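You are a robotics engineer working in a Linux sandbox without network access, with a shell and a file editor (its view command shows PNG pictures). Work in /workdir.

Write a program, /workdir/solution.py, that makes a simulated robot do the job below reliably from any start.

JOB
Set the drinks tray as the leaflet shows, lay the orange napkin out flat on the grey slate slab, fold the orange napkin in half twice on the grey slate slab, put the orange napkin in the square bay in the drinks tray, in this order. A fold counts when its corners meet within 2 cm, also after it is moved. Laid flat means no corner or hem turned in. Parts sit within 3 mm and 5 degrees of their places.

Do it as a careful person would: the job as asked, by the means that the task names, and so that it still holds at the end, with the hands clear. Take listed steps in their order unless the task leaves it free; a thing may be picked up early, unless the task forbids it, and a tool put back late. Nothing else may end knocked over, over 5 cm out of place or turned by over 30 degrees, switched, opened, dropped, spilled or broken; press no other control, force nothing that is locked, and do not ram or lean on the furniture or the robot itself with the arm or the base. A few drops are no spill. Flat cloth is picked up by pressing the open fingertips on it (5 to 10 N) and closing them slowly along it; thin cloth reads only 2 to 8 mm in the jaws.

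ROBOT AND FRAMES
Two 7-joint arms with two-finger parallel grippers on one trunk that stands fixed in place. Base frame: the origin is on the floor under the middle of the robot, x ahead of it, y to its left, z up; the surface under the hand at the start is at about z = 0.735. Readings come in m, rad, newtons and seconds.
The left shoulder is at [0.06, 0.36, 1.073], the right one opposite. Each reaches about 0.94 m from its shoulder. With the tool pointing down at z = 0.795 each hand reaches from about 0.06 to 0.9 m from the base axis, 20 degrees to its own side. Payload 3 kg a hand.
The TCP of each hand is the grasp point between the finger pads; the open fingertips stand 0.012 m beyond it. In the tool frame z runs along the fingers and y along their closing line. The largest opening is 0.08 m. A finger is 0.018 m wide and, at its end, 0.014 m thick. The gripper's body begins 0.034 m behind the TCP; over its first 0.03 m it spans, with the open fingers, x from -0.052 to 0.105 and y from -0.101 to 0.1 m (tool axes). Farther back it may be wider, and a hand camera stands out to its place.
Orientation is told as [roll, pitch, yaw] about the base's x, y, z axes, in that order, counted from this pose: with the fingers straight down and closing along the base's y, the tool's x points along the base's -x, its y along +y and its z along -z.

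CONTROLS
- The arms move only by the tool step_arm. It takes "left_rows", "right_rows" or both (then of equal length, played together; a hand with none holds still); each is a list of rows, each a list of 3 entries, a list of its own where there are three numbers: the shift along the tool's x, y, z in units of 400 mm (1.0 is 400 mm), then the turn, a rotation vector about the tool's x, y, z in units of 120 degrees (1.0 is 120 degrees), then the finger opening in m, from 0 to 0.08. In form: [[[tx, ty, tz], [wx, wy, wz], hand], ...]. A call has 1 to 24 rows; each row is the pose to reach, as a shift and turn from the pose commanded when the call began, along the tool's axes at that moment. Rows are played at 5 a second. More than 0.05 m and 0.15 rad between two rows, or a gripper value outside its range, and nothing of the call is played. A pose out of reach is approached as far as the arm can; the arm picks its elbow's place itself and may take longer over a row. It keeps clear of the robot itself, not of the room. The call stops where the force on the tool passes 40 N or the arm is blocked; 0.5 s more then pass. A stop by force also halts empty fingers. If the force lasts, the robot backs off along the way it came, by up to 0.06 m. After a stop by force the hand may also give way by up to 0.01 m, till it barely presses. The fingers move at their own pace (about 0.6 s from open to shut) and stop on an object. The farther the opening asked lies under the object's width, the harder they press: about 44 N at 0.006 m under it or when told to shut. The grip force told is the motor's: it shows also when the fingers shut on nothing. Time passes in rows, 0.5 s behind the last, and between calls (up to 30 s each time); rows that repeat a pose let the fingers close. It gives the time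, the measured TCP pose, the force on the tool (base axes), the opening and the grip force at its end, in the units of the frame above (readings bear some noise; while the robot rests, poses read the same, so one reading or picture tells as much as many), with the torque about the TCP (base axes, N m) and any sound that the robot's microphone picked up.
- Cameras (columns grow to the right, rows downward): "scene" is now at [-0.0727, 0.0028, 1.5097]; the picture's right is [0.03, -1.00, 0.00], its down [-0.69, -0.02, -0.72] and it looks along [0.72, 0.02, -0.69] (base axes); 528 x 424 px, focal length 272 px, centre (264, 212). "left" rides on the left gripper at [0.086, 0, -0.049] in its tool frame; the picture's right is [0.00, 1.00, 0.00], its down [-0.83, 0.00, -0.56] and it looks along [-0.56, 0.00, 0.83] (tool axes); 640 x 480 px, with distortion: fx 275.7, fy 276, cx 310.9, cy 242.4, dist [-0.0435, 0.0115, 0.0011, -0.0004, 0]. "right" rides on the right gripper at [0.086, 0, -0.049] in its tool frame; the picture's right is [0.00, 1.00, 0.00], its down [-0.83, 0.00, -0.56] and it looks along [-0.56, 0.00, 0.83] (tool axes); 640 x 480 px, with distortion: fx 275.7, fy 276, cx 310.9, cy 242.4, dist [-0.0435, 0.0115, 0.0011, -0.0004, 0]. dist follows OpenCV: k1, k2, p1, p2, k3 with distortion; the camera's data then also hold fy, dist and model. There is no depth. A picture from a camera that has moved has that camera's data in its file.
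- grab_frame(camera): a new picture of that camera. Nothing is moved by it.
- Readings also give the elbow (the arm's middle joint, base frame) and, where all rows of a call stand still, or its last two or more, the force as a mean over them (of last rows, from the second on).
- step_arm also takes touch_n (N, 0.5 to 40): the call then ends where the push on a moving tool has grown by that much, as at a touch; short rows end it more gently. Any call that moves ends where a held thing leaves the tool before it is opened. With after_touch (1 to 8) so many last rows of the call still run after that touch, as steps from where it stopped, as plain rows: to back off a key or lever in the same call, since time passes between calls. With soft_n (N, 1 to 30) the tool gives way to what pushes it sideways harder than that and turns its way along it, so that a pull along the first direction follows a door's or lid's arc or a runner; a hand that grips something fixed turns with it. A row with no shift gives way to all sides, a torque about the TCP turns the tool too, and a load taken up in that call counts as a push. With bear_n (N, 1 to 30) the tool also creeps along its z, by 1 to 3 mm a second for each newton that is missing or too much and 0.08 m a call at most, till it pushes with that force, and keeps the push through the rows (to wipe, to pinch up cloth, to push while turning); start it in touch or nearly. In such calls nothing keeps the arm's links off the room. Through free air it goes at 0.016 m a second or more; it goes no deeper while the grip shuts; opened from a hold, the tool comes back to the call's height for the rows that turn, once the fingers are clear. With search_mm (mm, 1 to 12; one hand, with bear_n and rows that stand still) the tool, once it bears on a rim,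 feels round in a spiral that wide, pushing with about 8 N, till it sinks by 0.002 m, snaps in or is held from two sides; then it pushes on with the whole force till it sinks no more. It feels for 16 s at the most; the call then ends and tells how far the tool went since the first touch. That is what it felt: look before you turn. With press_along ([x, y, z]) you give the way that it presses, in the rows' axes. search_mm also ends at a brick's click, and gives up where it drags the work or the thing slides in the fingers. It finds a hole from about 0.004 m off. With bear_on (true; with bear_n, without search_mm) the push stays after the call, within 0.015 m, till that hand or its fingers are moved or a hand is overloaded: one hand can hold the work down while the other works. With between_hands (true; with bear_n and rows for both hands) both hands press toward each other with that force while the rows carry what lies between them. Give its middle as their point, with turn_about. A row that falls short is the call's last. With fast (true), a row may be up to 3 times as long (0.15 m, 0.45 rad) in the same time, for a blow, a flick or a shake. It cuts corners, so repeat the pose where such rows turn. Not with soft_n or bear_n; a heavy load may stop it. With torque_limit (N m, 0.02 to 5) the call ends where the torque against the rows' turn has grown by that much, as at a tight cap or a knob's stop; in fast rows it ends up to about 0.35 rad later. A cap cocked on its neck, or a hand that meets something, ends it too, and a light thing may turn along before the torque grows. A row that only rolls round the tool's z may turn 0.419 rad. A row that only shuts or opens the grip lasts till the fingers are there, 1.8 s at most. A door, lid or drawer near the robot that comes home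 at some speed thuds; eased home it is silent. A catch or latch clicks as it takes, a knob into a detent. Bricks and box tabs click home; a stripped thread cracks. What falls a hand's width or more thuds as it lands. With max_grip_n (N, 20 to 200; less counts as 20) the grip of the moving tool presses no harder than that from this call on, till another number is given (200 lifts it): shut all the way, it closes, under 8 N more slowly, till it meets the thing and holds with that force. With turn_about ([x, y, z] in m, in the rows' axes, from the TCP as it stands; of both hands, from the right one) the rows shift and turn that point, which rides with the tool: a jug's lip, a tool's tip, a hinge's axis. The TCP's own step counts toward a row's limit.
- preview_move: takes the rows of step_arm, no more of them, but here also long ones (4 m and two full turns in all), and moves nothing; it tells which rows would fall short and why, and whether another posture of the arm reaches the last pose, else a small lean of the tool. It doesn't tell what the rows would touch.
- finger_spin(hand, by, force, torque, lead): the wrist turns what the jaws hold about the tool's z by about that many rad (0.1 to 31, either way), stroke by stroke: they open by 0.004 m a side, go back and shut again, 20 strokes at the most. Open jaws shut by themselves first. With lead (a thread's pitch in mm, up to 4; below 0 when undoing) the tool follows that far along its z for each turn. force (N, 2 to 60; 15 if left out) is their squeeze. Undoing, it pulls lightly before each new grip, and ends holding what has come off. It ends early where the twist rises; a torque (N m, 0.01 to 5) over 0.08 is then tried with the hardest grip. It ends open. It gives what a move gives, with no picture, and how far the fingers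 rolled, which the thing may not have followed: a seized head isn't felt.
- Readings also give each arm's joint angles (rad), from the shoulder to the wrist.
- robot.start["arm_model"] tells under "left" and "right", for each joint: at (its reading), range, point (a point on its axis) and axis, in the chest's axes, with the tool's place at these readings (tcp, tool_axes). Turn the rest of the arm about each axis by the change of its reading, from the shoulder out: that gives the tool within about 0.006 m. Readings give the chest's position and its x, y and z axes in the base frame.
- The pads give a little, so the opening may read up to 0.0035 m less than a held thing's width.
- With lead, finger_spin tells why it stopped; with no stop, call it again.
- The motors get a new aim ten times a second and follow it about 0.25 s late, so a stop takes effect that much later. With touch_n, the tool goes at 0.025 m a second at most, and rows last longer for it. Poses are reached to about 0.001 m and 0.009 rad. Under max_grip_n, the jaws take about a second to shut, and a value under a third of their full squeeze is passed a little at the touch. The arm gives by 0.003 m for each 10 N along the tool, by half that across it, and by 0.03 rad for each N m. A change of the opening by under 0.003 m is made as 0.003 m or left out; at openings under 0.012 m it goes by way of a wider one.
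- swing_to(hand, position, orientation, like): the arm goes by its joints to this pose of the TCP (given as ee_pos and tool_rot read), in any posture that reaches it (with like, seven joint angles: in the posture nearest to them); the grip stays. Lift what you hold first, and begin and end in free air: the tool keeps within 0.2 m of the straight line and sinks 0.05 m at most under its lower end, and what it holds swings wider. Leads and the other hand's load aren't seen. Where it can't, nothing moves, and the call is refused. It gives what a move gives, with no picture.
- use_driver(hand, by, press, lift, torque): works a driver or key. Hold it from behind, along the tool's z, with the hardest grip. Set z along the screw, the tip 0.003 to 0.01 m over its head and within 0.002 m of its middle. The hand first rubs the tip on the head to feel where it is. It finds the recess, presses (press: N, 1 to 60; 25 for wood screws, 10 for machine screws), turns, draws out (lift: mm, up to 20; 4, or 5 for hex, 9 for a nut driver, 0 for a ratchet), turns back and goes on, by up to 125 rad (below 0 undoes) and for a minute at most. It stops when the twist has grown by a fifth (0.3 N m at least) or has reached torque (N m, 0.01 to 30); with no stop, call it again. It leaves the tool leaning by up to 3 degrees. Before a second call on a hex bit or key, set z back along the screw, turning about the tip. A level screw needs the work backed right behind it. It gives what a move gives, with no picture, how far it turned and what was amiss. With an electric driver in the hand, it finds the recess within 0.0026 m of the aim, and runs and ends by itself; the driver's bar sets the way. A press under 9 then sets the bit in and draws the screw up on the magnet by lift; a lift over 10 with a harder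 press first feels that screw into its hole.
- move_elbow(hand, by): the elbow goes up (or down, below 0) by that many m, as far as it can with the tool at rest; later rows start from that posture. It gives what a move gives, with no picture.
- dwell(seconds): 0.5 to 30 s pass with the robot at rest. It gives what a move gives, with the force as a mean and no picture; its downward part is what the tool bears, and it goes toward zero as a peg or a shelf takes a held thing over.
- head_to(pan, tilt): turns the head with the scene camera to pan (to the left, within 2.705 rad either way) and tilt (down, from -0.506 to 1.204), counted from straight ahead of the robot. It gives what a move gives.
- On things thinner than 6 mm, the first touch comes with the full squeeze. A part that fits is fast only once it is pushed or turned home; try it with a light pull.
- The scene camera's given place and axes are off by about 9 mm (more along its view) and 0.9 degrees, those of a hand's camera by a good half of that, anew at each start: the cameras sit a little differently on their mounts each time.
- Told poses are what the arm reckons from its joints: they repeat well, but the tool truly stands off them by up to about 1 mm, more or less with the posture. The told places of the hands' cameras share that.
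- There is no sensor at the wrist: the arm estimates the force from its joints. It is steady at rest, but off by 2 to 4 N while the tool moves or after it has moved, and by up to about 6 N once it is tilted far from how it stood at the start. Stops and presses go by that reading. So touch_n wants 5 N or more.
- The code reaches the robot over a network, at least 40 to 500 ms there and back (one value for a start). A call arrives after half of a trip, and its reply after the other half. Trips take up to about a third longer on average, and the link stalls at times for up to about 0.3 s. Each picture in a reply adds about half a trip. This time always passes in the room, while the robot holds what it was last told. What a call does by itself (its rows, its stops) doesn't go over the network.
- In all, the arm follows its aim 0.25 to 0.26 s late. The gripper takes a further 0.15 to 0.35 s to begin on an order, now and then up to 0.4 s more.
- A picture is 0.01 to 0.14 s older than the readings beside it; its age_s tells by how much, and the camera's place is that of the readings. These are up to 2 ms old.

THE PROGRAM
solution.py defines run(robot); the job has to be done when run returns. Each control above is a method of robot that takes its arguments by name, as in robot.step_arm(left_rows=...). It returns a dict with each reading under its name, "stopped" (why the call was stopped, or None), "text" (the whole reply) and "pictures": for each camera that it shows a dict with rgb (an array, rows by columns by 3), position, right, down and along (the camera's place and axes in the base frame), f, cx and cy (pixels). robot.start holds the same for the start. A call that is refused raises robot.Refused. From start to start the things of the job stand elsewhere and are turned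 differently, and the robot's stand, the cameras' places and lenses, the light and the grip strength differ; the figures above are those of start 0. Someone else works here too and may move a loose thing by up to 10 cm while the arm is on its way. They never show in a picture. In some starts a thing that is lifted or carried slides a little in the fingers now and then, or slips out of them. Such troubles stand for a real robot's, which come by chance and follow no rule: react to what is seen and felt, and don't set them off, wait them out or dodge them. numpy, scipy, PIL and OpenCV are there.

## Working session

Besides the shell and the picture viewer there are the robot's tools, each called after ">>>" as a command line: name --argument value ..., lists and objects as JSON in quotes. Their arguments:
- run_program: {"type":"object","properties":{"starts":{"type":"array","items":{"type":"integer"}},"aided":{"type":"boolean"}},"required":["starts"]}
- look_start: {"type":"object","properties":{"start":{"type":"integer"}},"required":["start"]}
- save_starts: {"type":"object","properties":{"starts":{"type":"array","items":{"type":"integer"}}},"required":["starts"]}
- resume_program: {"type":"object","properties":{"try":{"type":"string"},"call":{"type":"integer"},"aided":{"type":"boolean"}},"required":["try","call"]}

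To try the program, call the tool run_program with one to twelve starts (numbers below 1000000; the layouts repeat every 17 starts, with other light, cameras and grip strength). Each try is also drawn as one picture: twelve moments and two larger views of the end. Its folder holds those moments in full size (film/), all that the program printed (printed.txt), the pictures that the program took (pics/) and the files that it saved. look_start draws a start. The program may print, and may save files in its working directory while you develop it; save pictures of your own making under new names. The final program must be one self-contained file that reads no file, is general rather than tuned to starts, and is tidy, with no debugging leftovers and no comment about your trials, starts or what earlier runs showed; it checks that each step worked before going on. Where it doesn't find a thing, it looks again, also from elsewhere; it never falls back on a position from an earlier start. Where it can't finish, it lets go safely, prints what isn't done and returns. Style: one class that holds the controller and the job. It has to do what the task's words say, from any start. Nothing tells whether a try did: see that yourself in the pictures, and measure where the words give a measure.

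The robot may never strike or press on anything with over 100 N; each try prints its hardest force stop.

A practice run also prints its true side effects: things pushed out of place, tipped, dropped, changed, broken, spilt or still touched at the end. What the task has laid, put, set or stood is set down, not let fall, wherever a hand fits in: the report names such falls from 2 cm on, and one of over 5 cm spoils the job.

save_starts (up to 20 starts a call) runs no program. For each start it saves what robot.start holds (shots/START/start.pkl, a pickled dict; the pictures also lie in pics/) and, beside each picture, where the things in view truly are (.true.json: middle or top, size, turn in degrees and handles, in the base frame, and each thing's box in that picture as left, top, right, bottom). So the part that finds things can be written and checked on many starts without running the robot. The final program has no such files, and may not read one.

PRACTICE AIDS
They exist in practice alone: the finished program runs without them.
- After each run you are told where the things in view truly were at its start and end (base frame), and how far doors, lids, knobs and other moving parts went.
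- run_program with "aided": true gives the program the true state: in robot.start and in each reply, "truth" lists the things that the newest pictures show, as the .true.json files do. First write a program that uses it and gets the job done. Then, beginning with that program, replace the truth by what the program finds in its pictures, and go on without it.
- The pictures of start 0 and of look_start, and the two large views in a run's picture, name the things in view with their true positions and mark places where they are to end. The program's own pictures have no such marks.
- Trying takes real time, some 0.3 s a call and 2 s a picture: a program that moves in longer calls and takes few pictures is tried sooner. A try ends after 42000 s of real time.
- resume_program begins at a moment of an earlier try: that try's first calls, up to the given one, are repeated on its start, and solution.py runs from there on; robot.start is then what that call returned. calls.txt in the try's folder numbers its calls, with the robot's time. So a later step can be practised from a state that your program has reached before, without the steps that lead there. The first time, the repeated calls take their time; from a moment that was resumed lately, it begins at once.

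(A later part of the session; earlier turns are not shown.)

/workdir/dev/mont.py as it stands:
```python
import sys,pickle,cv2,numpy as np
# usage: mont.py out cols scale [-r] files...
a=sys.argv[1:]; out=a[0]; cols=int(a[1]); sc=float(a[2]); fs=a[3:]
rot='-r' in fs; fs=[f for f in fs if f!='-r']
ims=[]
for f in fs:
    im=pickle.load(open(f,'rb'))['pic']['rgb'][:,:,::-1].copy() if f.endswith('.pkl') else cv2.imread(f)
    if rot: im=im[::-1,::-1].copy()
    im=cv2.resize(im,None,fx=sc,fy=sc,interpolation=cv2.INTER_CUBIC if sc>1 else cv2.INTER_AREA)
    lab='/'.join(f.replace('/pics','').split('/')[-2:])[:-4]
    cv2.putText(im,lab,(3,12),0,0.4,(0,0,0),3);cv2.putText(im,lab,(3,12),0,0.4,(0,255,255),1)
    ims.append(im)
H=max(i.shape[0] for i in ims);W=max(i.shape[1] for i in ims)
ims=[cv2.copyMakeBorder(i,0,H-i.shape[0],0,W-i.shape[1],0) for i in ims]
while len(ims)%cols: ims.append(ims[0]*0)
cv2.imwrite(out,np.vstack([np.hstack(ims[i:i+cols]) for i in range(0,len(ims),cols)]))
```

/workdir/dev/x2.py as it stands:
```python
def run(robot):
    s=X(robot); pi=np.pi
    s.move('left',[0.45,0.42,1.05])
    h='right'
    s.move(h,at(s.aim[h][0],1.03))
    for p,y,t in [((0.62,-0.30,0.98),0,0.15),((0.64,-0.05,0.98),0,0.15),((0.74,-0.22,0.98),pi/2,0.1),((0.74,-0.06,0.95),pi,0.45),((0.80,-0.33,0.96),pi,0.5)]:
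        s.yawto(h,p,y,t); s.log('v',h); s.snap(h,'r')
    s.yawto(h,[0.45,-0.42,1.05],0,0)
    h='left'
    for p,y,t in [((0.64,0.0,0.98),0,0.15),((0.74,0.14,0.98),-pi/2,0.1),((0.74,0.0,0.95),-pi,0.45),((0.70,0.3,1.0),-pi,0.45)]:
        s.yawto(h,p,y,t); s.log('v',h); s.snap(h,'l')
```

>>> run_program --starts '[0,1,19,3,5,6,24,9,10,28,12,13]' --aided true

```text
start 0: the program ran to its end; ended at 39 s after 22 calls; force stops 0; side effects: none; picture: runs/006_start0/film.png
truly, at the start (base frame, m): walnut drinks tray middle [0.782, -0.018, 0.746], turned 80.0 degrees; walnut wine decanter middle [0.858, -0.311, 0.799], turned -165.0 degrees; amber glass stopper middle [0.745, -0.262, 0.753], turned -100.0 degrees; green liqueur glass middle [0.532, -0.031, 0.762], turned 97.0 degrees; green liqueur glass middle [0.566, 0.134, 0.762], turned 172.0 degrees; green liqueur glass middle [0.595, -0.088, 0.762], turned -99.0 degrees; green liqueur glass middle [0.598, -0.011, 0.762], turned 92.0 degrees; green liqueur glass middle [0.544, -0.296, 0.762], turned -6.0 degrees; green liqueur glass middle [0.606, -0.21, 0.762], turned -73.0 degrees; yellow olive pot middle [0.63, -0.286, 0.759], turned 2.0 degrees; yellow pot lid middle [0.574, -0.374, 0.75], turned -114.0 degrees; orange napkin middle [0.7, 0.343, 0.751], its own corners [[0.73, 0.403, 0.736], [0.717, 0.276, 0.736], [0.732, 0.311, 0.766], [0.619, 0.429, 0.736]], 31% lying open; grey slate slab top [0.72, 0.313, 0.735], turned 0.0 degrees; square bay in the drinks tray top [0.765, -0.111, 0.743], turned 80.0 degrees; wooden stopper ring middle [0.738, -0.342, 0.743], turned -90.0 degrees
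truly, at the end (base frame, m): walnut drinks tray middle [0.782, -0.018, 0.746], turned 80.0 degrees; walnut wine decanter middle [0.858, -0.311, 0.799], turned -165.0 degrees; amber glass stopper middle [0.745, -0.262, 0.753], turned -100.0 degrees; green liqueur glass middle [0.532, -0.031, 0.762], turned 97.0 degrees; green liqueur glass middle [0.566, 0.134, 0.762], turned 172.0 degrees; green liqueur glass middle [0.595, -0.088, 0.762], turned -99.0 degrees; green liqueur glass middle [0.598, -0.011, 0.762], turned 92.0 degrees; green liqueur glass middle [0.544, -0.296, 0.762], turned -6.0 degrees; green liqueur glass middle [0.606, -0.21, 0.762], turned -73.0 degrees; yellow olive pot middle [0.63, -0.286, 0.759], turned 2.0 degrees; yellow pot lid middle [0.574, -0.374, 0.75], turned -114.0 degrees; orange napkin middle [0.7, 0.343, 0.751], its own corners [[0.73, 0.403, 0.736], [0.717, 0.276, 0.736], [0.732, 0.311, 0.766], [0.619, 0.429, 0.736]], 31% lying open; grey slate slab top [0.72, 0.313, 0.735], turned 0.0 degrees; square bay in the drinks tray top [0.765, -0.111, 0.743], turned 80.0 degrees; brass acorn cap middle [0.785, 0.515, 0.747], turned -90.0 degrees; brass acorn cap middle [0.84, 0.515, 0.747], turned -90.0 degrees

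start 1: the program ran to its end; ended at 36 s after 22 calls; force stops 0; side effects: none; picture: runs/006_start1/film.png
truly, at the start (base frame, m): walnut drinks tray middle [0.784, -0.059, 0.746], turned -89.0 degrees; walnut wine decanter middle [0.973, -0.33, 0.799], turned -107.0 degrees; amber glass stopper middle [0.834, -0.371, 0.754], turned -84.0 degrees; green liqueur glass middle [0.594, 0.109, 0.762], turned 97.0 degrees; green liqueur glass middle [0.589, 0.049, 0.762], turned -99.0 degrees; green liqueur glass middle [0.61, -0.146, 0.762], turned -162.0 degrees; green liqueur glass middle [0.573, -0.317, 0.762], turned 8.0 degrees; green liqueur glass middle [0.806, -0.31, 0.762], turned 171.0 degrees; green liqueur glass middle [0.562, -0.227, 0.762], turned -165.0 degrees; yellow olive pot middle [0.56, -0.058, 0.759], turned 144.0 degrees; yellow pot lid middle [0.657, -0.32, 0.75], turned -22.0 degrees; orange napkin middle [0.666, 0.261, 0.752], its own corners [[0.658, 0.32, 0.736], [0.726, 0.219, 0.736], [0.704, 0.271, 0.776], [0.581, 0.305, 0.735]], 28% lying open; grey slate slab top [0.72, 0.313, 0.735], turned 0.0 degrees; square bay in the drinks tray top [0.782, 0.036, 0.743], turned -89.0 degrees; wooden stopper ring middle [0.834, -0.371, 0.743], turned -84.0 degrees; brass acorn cap middle [0.785, 0.515, 0.747], turned -90.0 degrees
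truly, at the end (base frame, m): walnut drinks tray middle [0.784, -0.059, 0.746], turned -89.0 degrees; walnut wine decanter middle [0.973, -0.33, 0.799], turned -107.0 degrees; amber glass stopper middle [0.834, -0.371, 0.754], turned -84.0 degrees; green liqueur glass middle [0.594, 0.109, 0.762], turned 97.0 degrees; green liqueur glass middle [0.589, 0.049, 0.762], turned -99.0 degrees; green liqueur glass middle [0.61, -0.146, 0.762], turned -162.0 degrees; green liqueur glass middle [0.573, -0.317, 0.762], turned 8.0 degrees; green liqueur glass middle [0.806, -0.31, 0.762], turned 171.0 degrees; green liqueur glass middle [0.562, -0.227, 0.762], turned -165.0 degrees; yellow olive pot middle [0.56, -0.058, 0.759], turned 144.0 degrees; yellow pot lid middle [0.657, -0.32, 0.75], turned -22.0 degrees; orange napkin middle [0.666, 0.261, 0.752], its own corners [[0.658, 0.32, 0.736], [0.726, 0.219, 0.736], [0.704, 0.271, 0.776], [0.581, 0.305, 0.735]], 28% lying open; grey slate slab top [0.72, 0.313, 0.735], turned 0.0 degrees; square bay in the drinks tray top [0.782, 0.036, 0.743], turned -89.0 degrees; brass acorn cap middle [0.785, 0.515, 0.747], turned -90.0 degrees; brass acorn cap middle [0.84, 0.515, 0.747], turned -90.0 degrees

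start 19: the program ran to its end; ended at 40 s after 22 calls; force stops 0; side effects: none; picture: runs/006_start19/film.png
truly, at the start (base frame, m): walnut drinks tray middle [0.768, -0.121, 0.746], turned 89.0 degrees; walnut wine decanter middle [0.834, -0.383, 0.799], turned -37.0 degrees; amber glass stopper middle [0.655, -0.351, 0.753], turned 99.0 degrees; green liqueur glass middle [0.524, -0.009, 0.762], turned -158.0 degrees; green liqueur glass middle [0.607, -0.051, 0.762], turned -98.0 degrees; green liqueur glass middle [0.612, -0.175, 0.762], turned 101.0 degrees; green liqueur glass middle [0.569, 0.068, 0.762], turned -89.0 degrees; green liqueur glass middle [0.612, -0.257, 0.762], turned -163.0 degrees; green liqueur glass middle [0.525, -0.321, 0.762], turned -138.0 degrees; yellow olive pot middle [0.654, -0.425, 0.759], turned -81.0 degrees; yellow pot lid middle [0.567, -0.409, 0.75], turned -79.0 degrees; orange napkin middle [0.711, 0.222, 0.752], its own corners [[0.747, 0.256, 0.736], [0.753, 0.17, 0.764], [0.749, 0.187, 0.766], [0.68, 0.33, 0.736]], 30% lying open; grey slate slab top [0.72, 0.263, 0.735], turned 0.0 degrees; square bay in the drinks tray top [0.766, -0.216, 0.743], turned 89.0 degrees; brass acorn cap middle [0.785, 0.465, 0.747], turned -90.0 degrees; wooden stopper ring middle [0.738, -0.392, 0.743], turned -90.0 degrees
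truly, at the end (base frame, m): walnut drinks tray middle [0.768, -0.121, 0.746], turned 89.0 degrees; walnut wine decanter middle [0.834, -0.383, 0.799], turned -37.0 degrees; amber glass stopper middle [0.655, -0.351, 0.753], turned 99.0 degrees; green liqueur glass middle [0.524, -0.009, 0.762], turned -158.0 degrees; green liqueur glass middle [0.607, -0.051, 0.762], turned -98.0 degrees; green liqueur glass middle [0.612, -0.175, 0.762], turned 101.0 degrees; green liqueur glass middle [0.569, 0.068, 0.762], turned -89.0 degrees; green liqueur glass middle [0.612, -0.257, 0.762], turned -163.0 degrees; green liqueur glass middle [0.525, -0.321, 0.762], turned -138.0 degrees; yellow olive pot middle [0.654, -0.425, 0.759], turned -81.0 degrees; yellow pot lid middle [0.567, -0.409, 0.75], turned -79.0 degrees; orange napkin middle [0.711, 0.222, 0.752], its own corners [[0.747, 0.256, 0.736], [0.753, 0.17, 0.764], [0.749, 0.187, 0.766], [0.68, 0.33, 0.736]], 30% lying open; grey slate slab top [0.72, 0.263, 0.735], turned 0.0 degrees; square bay in the drinks tray top [0.766, -0.216, 0.743], turned 89.0 degrees; brass acorn cap middle [0.785, 0.465, 0.747], turned -90.0 degrees; brass acorn cap middle [0.84, 0.465, 0.747], turned -90.0 degrees

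start 3: the program ran to its end; ended at 42 s after 22 calls; force stops 0; side effects: none; picture: runs/006_start3/film.png
truly, at the start (base frame, m): walnut drinks tray middle [0.796, -0.043, 0.746], turned -87.0 degrees; walnut wine decanter middle [0.932, -0.327, 0.799], turned 167.0 degrees; amber glass stopper middle [0.736, -0.292, 0.754], turned -81.0 degrees; green liqueur glass middle [0.637, 0.107, 0.762], turned -52.0 degrees; green liqueur glass middle [0.574, -0.005, 0.762], turned -92.0 degrees; green liqueur glass middle [0.61, -0.161, 0.762], turned 88.0 degrees; green liqueur glass middle [0.629, -0.069, 0.762], turned -168.0 degrees; green liqueur glass middle [0.54, -0.11, 0.762], turned 18.0 degrees; green liqueur glass middle [0.652, -0.307, 0.762], turned -118.0 degrees; yellow olive pot middle [0.819, -0.303, 0.759], turned 5.0 degrees; yellow pot lid middle [0.563, -0.26, 0.75], turned -92.0 degrees; orange napkin middle [0.712, 0.366, 0.751], its own corners [[0.708, 0.426, 0.736], [0.778, 0.365, 0.736], [0.714, 0.301, 0.736], [0.622, 0.434, 0.736]], 33% lying open; grey slate slab top [0.72, 0.313, 0.735], turned 0.0 degrees; square bay in the drinks tray top [0.791, 0.052, 0.743], turned -87.0 degrees; brass acorn cap middle [0.785, 0.515, 0.747], turned -90.0 degrees; green roof middle [0.645, 0.597, 0.759], turned -90.0 degrees
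truly, at the end (base frame, m): walnut drinks tray middle [0.796, -0.043, 0.746], turned -87.0 degrees; walnut wine decanter middle [0.932, -0.327, 0.799], turned 167.0 degrees; amber glass stopper middle [0.736, -0.292, 0.754], turned -81.0 degrees; green liqueur glass middle [0.637, 0.107, 0.762], turned -52.0 degrees; green liqueur glass middle [0.574, -0.005, 0.762], turned -92.0 degrees; green liqueur glass middle [0.61, -0.161, 0.762], turned 88.0 degrees; green liqueur glass middle [0.629, -0.069, 0.762], turned -168.0 degrees; green liqueur glass middle [0.54, -0.11, 0.762], turned 18.0 degrees; green liqueur glass middle [0.652, -0.307, 0.762], turned -118.0 degrees; yellow olive pot middle [0.819, -0.303, 0.759], turned 5.0 degrees; yellow pot lid middle [0.563, -0.26, 0.75], turned -92.0 degrees; orange napkin middle [0.712, 0.366, 0.751], its own corners [[0.708, 0.426, 0.736], [0.778, 0.365, 0.736], [0.714, 0.301, 0.736], [0.622, 0.434, 0.736]], 33% lying open; grey slate slab top [0.72, 0.313, 0.735], turned 0.0 degrees; square bay in the drinks tray top [0.791, 0.052, 0.743], turned -87.0 degrees; brass acorn cap middle [0.785, 0.515, 0.747], turned -90.0 degrees; brass acorn cap middle [0.84, 0.515, 0.747], turned -90.0 degrees

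start 5: the program ran to its end; ended at 41 s after 22 calls; force stops 0; side effects: none; picture: runs/006_start5/film.png
truly, at the start (base frame, m): walnut drinks tray middle [0.797, 0.003, 0.746], turned 90.0 degrees; walnut wine decanter middle [0.843, -0.369, 0.799], turned 52.0 degrees; amber glass stopper middle [0.926, -0.279, 0.753], turned -37.0 degrees; green liqueur glass middle [0.557, 0.003, 0.762], turned -32.0 degrees; green liqueur glass middle [0.633, 0.037, 0.762], turned 76.0 degrees; green liqueur glass middle [0.766, -0.281, 0.762], turned 75.0 degrees; green liqueur glass middle [0.621, -0.059, 0.762], turned 174.0 degrees; green liqueur glass middle [0.601, -0.139, 0.762], turned -96.0 degrees; green liqueur glass middle [0.623, -0.248, 0.762], turned -113.0 degrees; yellow olive pot middle [0.664, -0.352, 0.759], turned -106.0 degrees; yellow pot lid middle [0.571, -0.369, 0.75], turned -63.0 degrees; orange napkin middle [0.715, 0.344, 0.754], its own corners [[0.753, 0.38, 0.736], [0.753, 0.28, 0.75], [0.736, 0.302, 0.783], [0.684, 0.44, 0.738]], 25% lying open; grey slate slab top [0.72, 0.313, 0.735], turned 0.0 degrees; square bay in the drinks tray top [0.798, -0.092, 0.743], turned 90.0 degrees; wooden stopper ring middle [0.738, -0.342, 0.743], turned -90.0 degrees
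truly, at the end (base frame, m): walnut drinks tray middle [0.797, 0.003, 0.746], turned 90.0 degrees; walnut wine decanter middle [0.843, -0.369, 0.799], turned 52.0 degrees; amber glass stopper middle [0.926, -0.279, 0.753], turned -37.0 degrees; green liqueur glass middle [0.557, 0.003, 0.762], turned -32.0 degrees; green liqueur glass middle [0.633, 0.037, 0.762], turned 76.0 degrees; green liqueur glass middle [0.766, -0.281, 0.762], turned 75.0 degrees; green liqueur glass middle [0.621, -0.059, 0.762], turned 174.0 degrees; green liqueur glass middle [0.601, -0.139, 0.762], turned -96.0 degrees; green liqueur glass middle [0.623, -0.248, 0.762], turned -113.0 degrees; yellow olive pot middle [0.664, -0.352, 0.759], turned -106.0 degrees; yellow pot lid middle [0.571, -0.369, 0.75], turned -63.0 degrees; orange napkin middle [0.715, 0.344, 0.754], its own corners [[0.753, 0.38, 0.736], [0.753, 0.28, 0.75], [0.736, 0.302, 0.783], [0.684, 0.44, 0.738]], 25% lying open; square bay in the drinks tray top [0.798, -0.092, 0.743], turned 90.0 degrees; brass acorn cap middle [0.785, 0.515, 0.747], turned -90.0 degrees; brass acorn cap middle [0.84, 0.515, 0.747], turned -90.0 degrees; brass acorn cap middle [0.785, 0.565, 0.747], turned -90.0 degrees

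start 6: the program ran to its end; ended at 36 s after 22 calls; force stops 0; side effects: none; picture: runs/006_start6/film.png
truly, at the start (base frame, m): walnut drinks tray middle [0.784, 0.026, 0.746], turned 84.0 degrees; walnut wine decanter middle [0.866, -0.254, 0.799], turned -49.0 degrees; amber glass stopper middle [0.676, -0.226, 0.754], turned -113.0 degrees; green liqueur glass middle [0.597, 0.161, 0.762], turned -55.0 degrees; green liqueur glass middle [0.536, 0.058, 0.762], turned -69.0 degrees; green liqueur glass middle [0.607, 0.055, 0.762], turned 174.0 degrees; green liqueur glass middle [0.568, -0.043, 0.762], turned 148.0 degrees; green liqueur glass middle [0.613, -0.131, 0.762], turned -89.0 degrees; green liqueur glass middle [0.587, -0.191, 0.762], turned -71.0 degrees; yellow olive pot middle [0.658, -0.309, 0.759], turned -86.0 degrees; yellow pot lid middle [0.573, -0.287, 0.75], turned -155.0 degrees; orange napkin middle [0.657, 0.37, 0.75], its own corners [[0.692, 0.431, 0.736], [0.697, 0.324, 0.75], [0.679, 0.343, 0.788], [0.585, 0.461, 0.736]], 33% lying open; square bay in the drinks tray top [0.774, -0.069, 0.743], turned 84.0 degrees; wooden stopper ring middle [0.676, -0.226, 0.743], turned -113.0 degrees
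truly, at the end (base frame, m): walnut drinks tray middle [0.784, 0.026, 0.746], turned 84.0 degrees; walnut wine decanter middle [0.866, -0.254, 0.799], turned -49.0 degrees; amber glass stopper middle [0.676, -0.226, 0.754], turned -113.0 degrees; green liqueur glass middle [0.597, 0.161, 0.762], turned -55.0 degrees; green liqueur glass middle [0.536, 0.058, 0.762], turned -69.0 degrees; green liqueur glass middle [0.607, 0.055, 0.762], turned 174.0 degrees; green liqueur glass middle [0.568, -0.043, 0.762], turned 148.0 degrees; green liqueur glass middle [0.613, -0.131, 0.762], turned -89.0 degrees; green liqueur glass middle [0.587, -0.191, 0.762], turned -71.0 degrees; yellow olive pot middle [0.658, -0.309, 0.759], turned -86.0 degrees; yellow pot lid middle [0.573, -0.287, 0.75], turned -155.0 degrees; orange napkin middle [0.657, 0.37, 0.75], its own corners [[0.692, 0.431, 0.736], [0.697, 0.324, 0.75], [0.679, 0.343, 0.788], [0.585, 0.461, 0.736]], 33% lying open; grey slate slab top [0.72, 0.363, 0.735], turned 0.0 degrees; square bay in the drinks tray top [0.774, -0.069, 0.743], turned 84.0 degrees; brass acorn cap middle [0.785, 0.565, 0.747], turned -90.0 degrees; brass acorn cap middle [0.84, 0.565, 0.747], turned -90.0 degrees

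start 24: the program ran to its end; ended at 44 s after 22 calls; force stops 0; side effects: none; picture: runs/006_start24/film.png
truly, at the start (base frame, m): walnut drinks tray middle [0.796, -0.062, 0.746], turned -95.0 degrees; walnut wine decanter middle [0.809, -0.423, 0.799], turned 0.0 degrees; amber glass stopper middle [0.839, -0.353, 0.753], turned 96.0 degrees; green liqueur glass middle [0.626, -0.166, 0.762], turned 102.0 degrees; green liqueur glass middle [0.645, -0.313, 0.762], turned 56.0 degrees; green liqueur glass middle [0.619, 0.042, 0.762], turned -50.0 degrees; green liqueur glass middle [0.562, -0.064, 0.762], turned 146.0 degrees; green liqueur glass middle [0.558, -0.181, 0.762], turned -93.0 degrees; green liqueur glass middle [0.556, -0.262, 0.762], turned 139.0 degrees; yellow olive pot middle [0.721, -0.313, 0.759], turned -95.0 degrees; yellow pot lid middle [0.602, -0.403, 0.75], turned 170.0 degrees; orange napkin middle [0.685, 0.235, 0.756], its own corners [[0.687, 0.289, 0.736], [0.732, 0.204, 0.742], [0.737, 0.234, 0.766], [0.595, 0.302, 0.736]], 26% lying open; square bay in the drinks tray top [0.805, 0.033, 0.743], turned -95.0 degrees; brass acorn cap middle [0.785, 0.465, 0.747], turned -90.0 degrees; brass acorn cap middle [0.84, 0.465, 0.747], turned -90.0 degrees; brass acorn cap middle [0.785, 0.515, 0.747], turned -90.0 degrees
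truly, at the end (base frame, m): walnut drinks tray middle [0.796, -0.062, 0.746], turned -95.0 degrees; walnut wine decanter middle [0.809, -0.423, 0.799], turned 0.0 degrees; amber glass stopper middle [0.839, -0.353, 0.753], turned 96.0 degrees; green liqueur glass middle [0.626, -0.166, 0.762], turned 102.0 degrees; green liqueur glass middle [0.645, -0.313, 0.762], turned 56.0 degrees; green liqueur glass middle [0.619, 0.042, 0.762], turned -50.0 degrees; green liqueur glass middle [0.562, -0.064, 0.762], turned 146.0 degrees; green liqueur glass middle [0.558, -0.181, 0.762], turned -93.0 degrees; green liqueur glass middle [0.556, -0.262, 0.762], turned 139.0 degrees; yellow olive pot middle [0.721, -0.313, 0.759], turned -95.0 degrees; yellow pot lid middle [0.602, -0.403, 0.75], turned 170.0 degrees; orange napkin middle [0.685, 0.235, 0.756], its own corners [[0.687, 0.289, 0.736], [0.732, 0.204, 0.742], [0.737, 0.234, 0.766], [0.595, 0.302, 0.736]], 26% lying open; grey slate slab top [0.72, 0.263, 0.735], turned 0.0 degrees; square bay in the drinks tray top [0.805, 0.033, 0.743], turned -95.0 degrees; brass acorn cap middle [0.785, 0.465, 0.747], turned -90.0 degrees; brass acorn cap middle [0.84, 0.465, 0.747], turned -90.0 degrees

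start 9: the program ran to its end; ended at 41 s after 22 calls; force stops 0; side effects: none; picture: runs/006_start9/film.png
truly, at the start (base frame, m): walnut drinks tray middle [0.803, -0.017, 0.746], turned 87.0 degrees; walnut wine decanter middle [0.884, -0.361, 0.799], turned -11.0 degrees; amber glass stopper middle [0.697, -0.4, 0.753], turned -45.0 degrees; green liqueur glass middle [0.561, 0.101, 0.762], turned -4.0 degrees; green liqueur glass middle [0.64, 0.024, 0.762], turned -141.0 degrees; green liqueur glass middle [0.56, -0.046, 0.762], turned -86.0 degrees; green liqueur glass middle [0.599, -0.128, 0.762], turned 152.0 degrees; green liqueur glass middle [0.615, -0.254, 0.762], turned 70.0 degrees; green liqueur glass middle [0.554, -0.198, 0.762], turned -175.0 degrees; yellow olive pot middle [0.65, -0.333, 0.759], turned -87.0 degrees; yellow pot lid middle [0.566, -0.366, 0.75], turned 29.0 degrees; orange napkin middle [0.692, 0.366, 0.75], its own corners [[0.723, 0.416, 0.736], [0.732, 0.325, 0.748], [0.63, 0.233, 0.736], [0.643, 0.466, 0.736]], 40% lying open; grey slate slab top [0.72, 0.313, 0.735], turned 0.0 degrees; square bay in the drinks tray top [0.798, -0.112, 0.743], turned 87.0 degrees; wooden stopper ring middle [0.738, -0.342, 0.743], turned -90.0 degrees
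truly, at the end (base frame, m): walnut drinks tray middle [0.803, -0.017, 0.746], turned 87.0 degrees; walnut wine decanter middle [0.884, -0.361, 0.799], turned -11.0 degrees; amber glass stopper middle [0.697, -0.4, 0.753], turned -45.0 degrees; green liqueur glass middle [0.561, 0.101, 0.762], turned -4.0 degrees; green liqueur glass middle [0.64, 0.024, 0.762], turned -141.0 degrees; green liqueur glass middle [0.56, -0.046, 0.762], turned -86.0 degrees; green liqueur glass middle [0.599, -0.128, 0.762], turned 152.0 degrees; green liqueur glass middle [0.615, -0.254, 0.762], turned 70.0 degrees; green liqueur glass middle [0.554, -0.198, 0.762], turned -175.0 degrees; yellow olive pot middle [0.65, -0.333, 0.759], turned -87.0 degrees; yellow pot lid middle [0.566, -0.366, 0.75], turned 29.0 degrees; orange napkin middle [0.692, 0.366, 0.75], its own corners [[0.723, 0.416, 0.736], [0.732, 0.325, 0.748], [0.63, 0.233, 0.736], [0.643, 0.466, 0.736]], 40% lying open; grey slate slab top [0.72, 0.313, 0.735], turned 0.0 degrees; square bay in the drinks tray top [0.798, -0.112, 0.743], turned 87.0 degrees; brass acorn cap middle [0.785, 0.515, 0.747], turned -90.0 degrees; brass acorn cap middle [0.84, 0.515, 0.747], turned -90.0 degrees

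start 10: the program ran to its end; ended at 39 s after 22 calls; force stops 0; side effects: none; picture: runs/006_start10/film.png
truly, at the start (base frame, m): walnut drinks tray middle [0.801, -0.05, 0.746], turned -91.0 degrees; walnut wine decanter middle [0.888, -0.373, 0.799], turned 174.0 degrees; amber glass stopper middle [0.852, -0.294, 0.753], turned -105.0 degrees; green liqueur glass middle [0.636, 0.05, 0.762], turned -133.0 degrees; green liqueur glass middle [0.622, -0.015, 0.762], turned -96.0 degrees; green liqueur glass middle [0.533, 0.066, 0.762], turned 41.0 degrees; green liqueur glass middle [0.622, -0.116, 0.762], turned 70.0 degrees; green liqueur glass middle [0.553, -0.155, 0.762], turned 115.0 degrees; green liqueur glass middle [0.907, -0.304, 0.762], turned 174.0 degrees; yellow olive pot middle [0.635, -0.347, 0.759], turned 26.0 degrees; yellow pot lid middle [0.587, -0.241, 0.75], turned 91.0 degrees; orange napkin middle [0.643, 0.247, 0.751], its own corners [[0.661, 0.297, 0.736], [0.706, 0.228, 0.751], [0.694, 0.243, 0.757], [0.561, 0.328, 0.736]], 31% lying open; grey slate slab top [0.72, 0.313, 0.735], turned 0.0 degrees; square bay in the drinks tray top [0.803, 0.045, 0.743], turned -91.0 degrees; wooden stopper ring middle [0.738, -0.342, 0.743], turned -90.0 degrees
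truly, at the end (base frame, m): walnut drinks tray middle [0.801, -0.05, 0.746], turned -91.0 degrees; walnut wine decanter middle [0.888, -0.373, 0.799], turned 174.0 degrees; amber glass stopper middle [0.852, -0.294, 0.753], turned -105.0 degrees; green liqueur glass middle [0.636, 0.05, 0.762], turned -133.0 degrees; green liqueur glass middle [0.622, -0.015, 0.762], turned -96.0 degrees; green liqueur glass middle [0.533, 0.066, 0.762], turned 41.0 degrees; green liqueur glass middle [0.622, -0.116, 0.762], turned 70.0 degrees; green liqueur glass middle [0.553, -0.155, 0.762], turned 115.0 degrees; green liqueur glass middle [0.907, -0.304, 0.762], turned 174.0 degrees; yellow olive pot middle [0.635, -0.347, 0.759], turned 26.0 degrees; yellow pot lid middle [0.587, -0.241, 0.75], turned 91.0 degrees; orange napkin middle [0.643, 0.247, 0.751], its own corners [[0.661, 0.297, 0.736], [0.706, 0.228, 0.751], [0.694, 0.243, 0.757], [0.561, 0.328, 0.736]], 31% lying open; grey slate slab top [0.72, 0.313, 0.735], turned 0.0 degrees; square bay in the drinks tray top [0.803, 0.045, 0.743], turned -91.0 degrees; brass acorn cap middle [0.785, 0.515, 0.747], turned -90.0 degrees; brass acorn cap middle [0.84, 0.515, 0.747], turned -90.0 degrees

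start 28: the program ran to its end; ended at 43 s after 22 calls; force stops 0; side effects: none; picture: runs/006_start28/film.png
truly, at the start (base frame, m): walnut drinks tray middle [0.787, -0.067, 0.746], turned -94.0 degrees; walnut wine decanter middle [0.807, -0.332, 0.799], turned -94.0 degrees; amber glass stopper middle [0.735, -0.323, 0.754], turned -86.0 degrees; green liqueur glass middle [0.598, 0.119, 0.762], turned -100.0 degrees; green liqueur glass middle [0.607, 0.017, 0.762], turned 115.0 degrees; green liqueur glass middle [0.534, 0.018, 0.762], turned 168.0 degrees; green liqueur glass middle [0.569, -0.131, 0.762], turned 104.0 degrees; green liqueur glass middle [0.534, -0.219, 0.762], turned -2.0 degrees; green liqueur glass middle [0.604, -0.21, 0.762], turned -153.0 degrees; yellow olive pot middle [0.67, -0.368, 0.759], turned -89.0 degrees; yellow pot lid middle [0.58, -0.338, 0.75], turned -36.0 degrees; orange napkin middle [0.685, 0.237, 0.75], its own corners [[0.693, 0.295, 0.736], [0.732, 0.222, 0.738], [0.739, 0.235, 0.761], [0.588, 0.304, 0.736]], 30% lying open; grey slate slab top [0.72, 0.313, 0.735], turned 0.0 degrees; square bay in the drinks tray top [0.793, 0.028, 0.743], turned -94.0 degrees; wooden stopper ring middle [0.735, -0.323, 0.743], turned -86.0 degrees; green roof middle [0.645, 0.597, 0.759], turned -90.0 degrees
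truly, at the end (base frame, m): walnut drinks tray middle [0.787, -0.067, 0.746], turned -94.0 degrees; walnut wine decanter middle [0.807, -0.332, 0.799], turned -94.0 degrees; amber glass stopper middle [0.735, -0.323, 0.754], turned -86.0 degrees; green liqueur glass middle [0.598, 0.119, 0.762], turned -100.0 degrees; green liqueur glass middle [0.607, 0.017, 0.762], turned 115.0 degrees; green liqueur glass middle [0.534, 0.018, 0.762], turned 168.0 degrees; green liqueur glass middle [0.569, -0.131, 0.762], turned 104.0 degrees; green liqueur glass middle [0.534, -0.219, 0.762], turned -2.0 degrees; green liqueur glass middle [0.604, -0.21, 0.762], turned -153.0 degrees; yellow olive pot middle [0.67, -0.368, 0.759], turned -89.0 degrees; yellow pot lid middle [0.58, -0.338, 0.75], turned -36.0 degrees; orange napkin middle [0.685, 0.237, 0.75], its own corners [[0.693, 0.295, 0.736], [0.732, 0.222, 0.738], [0.739, 0.235, 0.761], [0.588, 0.304, 0.736]], 30% lying open; grey slate slab top [0.72, 0.313, 0.735], turned 0.0 degrees; square bay in the drinks tray top [0.793, 0.028, 0.743], turned -94.0 degrees; brass acorn cap middle [0.785, 0.515, 0.747], turned -90.0 degrees; brass acorn cap middle [0.84, 0.515, 0.747], turned -90.0 degrees

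start 12: the program ran to its end; ended at 43 s after 22 calls; force stops 0; side effects: none; picture: runs/006_start12/film.png
truly, at the start (base frame, m): walnut drinks tray middle [0.757, -0.132, 0.746], turned -91.0 degrees; walnut wine decanter middle [0.906, -0.432, 0.799], turned -146.0 degrees; amber glass stopper middle [0.808, -0.366, 0.754], turned -91.0 degrees; green liqueur glass middle [0.605, -0.034, 0.762], turned -47.0 degrees; green liqueur glass middle [0.536, -0.023, 0.762], turned 109.0 degrees; green liqueur glass middle [0.569, -0.122, 0.762], turned -4.0 degrees; green liqueur glass middle [0.565, -0.214, 0.762], turned 117.0 degrees; green liqueur glass middle [0.606, -0.292, 0.762], turned -87.0 degrees; green liqueur glass middle [0.655, -0.38, 0.762], turned -109.0 degrees; yellow olive pot middle [0.652, -0.459, 0.759], turned -99.0 degrees; yellow pot lid middle [0.569, -0.412, 0.75], turned -89.0 degrees; orange napkin middle [0.728, 0.174, 0.75], its own corners [[0.736, 0.236, 0.736], [0.811, 0.16, 0.736], [0.711, 0.05, 0.759], [0.628, 0.253, 0.736]], 42% lying open; grey slate slab top [0.72, 0.213, 0.735], turned 0.0 degrees; square bay in the drinks tray top [0.759, -0.037, 0.743], turned -91.0 degrees; brass acorn cap middle [0.785, 0.415, 0.747], turned -90.0 degrees; green roof middle [0.645, 0.497, 0.759], turned -90.0 degrees
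truly, at the end (base frame, m): walnut drinks tray middle [0.757, -0.132, 0.746], turned -91.0 degrees; walnut wine decanter middle [0.906, -0.432, 0.799], turned -146.0 degrees; amber glass stopper middle [0.808, -0.366, 0.754], turned -91.0 degrees; green liqueur glass middle [0.605, -0.034, 0.762], turned -47.0 degrees; green liqueur glass middle [0.536, -0.023, 0.762], turned 109.0 degrees; green liqueur glass middle [0.569, -0.122, 0.762], turned -4.0 degrees; green liqueur glass middle [0.565, -0.214, 0.762], turned 117.0 degrees; green liqueur glass middle [0.606, -0.292, 0.762], turned -87.0 degrees; green liqueur glass middle [0.655, -0.38, 0.762], turned -109.0 degrees; yellow olive pot middle [0.652, -0.459, 0.759], turned -99.0 degrees; yellow pot lid middle [0.569, -0.412, 0.75], turned -89.0 degrees; orange napkin middle [0.728, 0.174, 0.75], its own corners [[0.736, 0.236, 0.736], [0.811, 0.16, 0.736], [0.711, 0.05, 0.759], [0.628, 0.253, 0.736]], 42% lying open; grey slate slab top [0.72, 0.213, 0.735], turned 0.0 degrees; square bay in the drinks tray top [0.759, -0.037, 0.743], turned -91.0 degrees; brass acorn cap middle [0.785, 0.415, 0.747], turned -90.0 degrees; brass acorn cap middle [0.84, 0.415, 0.747], turned -90.0 degrees

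start 13: the program ran to its end; ended at 41 s after 22 calls; force stops 0; side effects: none; picture: runs/006_start13/film.png
truly, at the start (base frame, m): walnut drinks tray middle [0.799, -0.103, 0.746], turned 92.0 degrees; walnut wine decanter middle [0.841, -0.406, 0.799], turned 28.0 degrees; amber glass stopper middle [0.753, -0.501, 0.753], turned 50.0 degrees; green liqueur glass middle [0.538, -0.016, 0.762], turned -107.0 degrees; green liqueur glass middle [0.645, -0.248, 0.762], turned 76.0 degrees; green liqueur glass middle [0.616, 0.008, 0.762], turned -79.0 degrees; green liqueur glass middle [0.645, -0.137, 0.762], turned 66.0 degrees; green liqueur glass middle [0.723, -0.357, 0.762], turned -143.0 degrees; green liqueur glass middle [0.614, -0.384, 0.762], turned 167.0 degrees; yellow olive pot middle [0.558, -0.459, 0.759], turned -83.0 degrees; yellow pot lid middle [0.526, -0.315, 0.75], turned -26.0 degrees; orange napkin middle [0.731, 0.203, 0.749], its own corners [[0.772, 0.239, 0.736], [0.773, 0.151, 0.753], [0.736, 0.153, 0.74], [0.659, 0.297, 0.737]], 36% lying open; grey slate slab top [0.72, 0.213, 0.735], turned 0.0 degrees; square bay in the drinks tray top [0.802, -0.198, 0.743], turned 92.0 degrees; brass acorn cap middle [0.785, 0.415, 0.747], turned -90.0 degrees; green roof middle [0.645, 0.497, 0.759], turned -90.0 degrees
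truly, at the end (base frame, m): walnut drinks tray middle [0.799, -0.103, 0.746], turned 92.0 degrees; walnut wine decanter middle [0.841, -0.406, 0.799], turned 28.0 degrees; amber glass stopper middle [0.753, -0.501, 0.753], turned 50.0 degrees; green liqueur glass middle [0.538, -0.016, 0.762], turned -107.0 degrees; green liqueur glass middle [0.645, -0.248, 0.762], turned 76.0 degrees; green liqueur glass middle [0.616, 0.008, 0.762], turned -79.0 degrees; green liqueur glass middle [0.645, -0.137, 0.762], turned 66.0 degrees; green liqueur glass middle [0.723, -0.357, 0.762], turned -143.0 degrees; green liqueur glass middle [0.614, -0.384, 0.762], turned 167.0 degrees; yellow olive pot middle [0.558, -0.459, 0.759], turned -83.0 degrees; yellow pot lid middle [0.526, -0.315, 0.75], turned -26.0 degrees; orange napkin middle [0.731, 0.203, 0.749], its own corners [[0.772, 0.239, 0.736], [0.773, 0.151, 0.753], [0.736, 0.153, 0.74], [0.659, 0.297, 0.737]], 36% lying open; grey slate slab top [0.72, 0.213, 0.735], turned 0.0 degrees; square bay in the drinks tray top [0.802, -0.198, 0.743], turned 92.0 degrees; brass acorn cap middle [0.785, 0.415, 0.747], turned -90.0 degrees; brass acorn cap middle [0.84, 0.415, 0.747], turned -90.0 degrees
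```

```bash
cd /workdir
cat runs/006_start1/log.txt | cut -c1-150; F=""; for s in 1 19 3 5 6 24 9 10 28 12 13 0; do F="$F runs/006_start$s/005r.pkl"; done; python3 dev/mont.py v/a.png 4 0.72 $F
```

```text
v 4.1 3.2 [0.6201, -0.3005, 0.9798] [ 0.1 -0.5 -0.2] [0.002, 0.147, 0.002] [0.5, -0.1, -1.6] 0.0799 0.1  []
v 6.6 5.8 [0.6398, -0.0495, 0.9799] [-0.2  0.5 -0.1] [-0.003, 0.147, 0.001] [1.1, -0.9, -1.6] 0.0799 0.2  []
v 10.3 9.1 [0.7401, -0.2196, 0.9805] [0.1 0.4 0.5] [0.004, 0.103, 1.576] [0.6, -0.2, -1.2] 0.0799 0.1  []
v 14.0 12.1 [0.7402, -0.0604, 0.9499] [ 0.2 -0.4 -0.1] [-0.002, 0.452, -3.136] [0.7, -0.7, -0.4] 0.0799 0.1  []
v 16.4 14.7 [0.8004, -0.3293, 0.9602] [0.4 0.7 0.2] [-0.002, 0.496, -3.138] [0.0, -0.8, -2.7] 0.0799 0.2  []
v 26.1 21.9 [0.6398, 0.0001, 0.9795] [-0.2  0.1 -0.5] [0.002, 0.152, 0.002] [0.2, 1.4, -0.4] 0.0799 0.1  []
v 29.8 25.5 [0.7401, 0.1397, 0.98] [ 0.1 -0.3  0. ] [0.004, 0.1, -1.572] [0.5, -0.9, -1.1] 0.0799 0.1  []
v 33.5 28.7 [0.7399, 0.0004, 0.9496] [-0.1  0.4 -0.4] [-0.002, 0.45, 3.136] [1.1, -0.2, 0.4] 0.0799 0.1  []
v 36.0 30.9 [0.7001, 0.2998, 0.9993] [ 0.1 -0.2 -0.7] [0.002, 0.45, 3.14] [0.6, -0.8, 0.4] 0.0799 0.0  []
```

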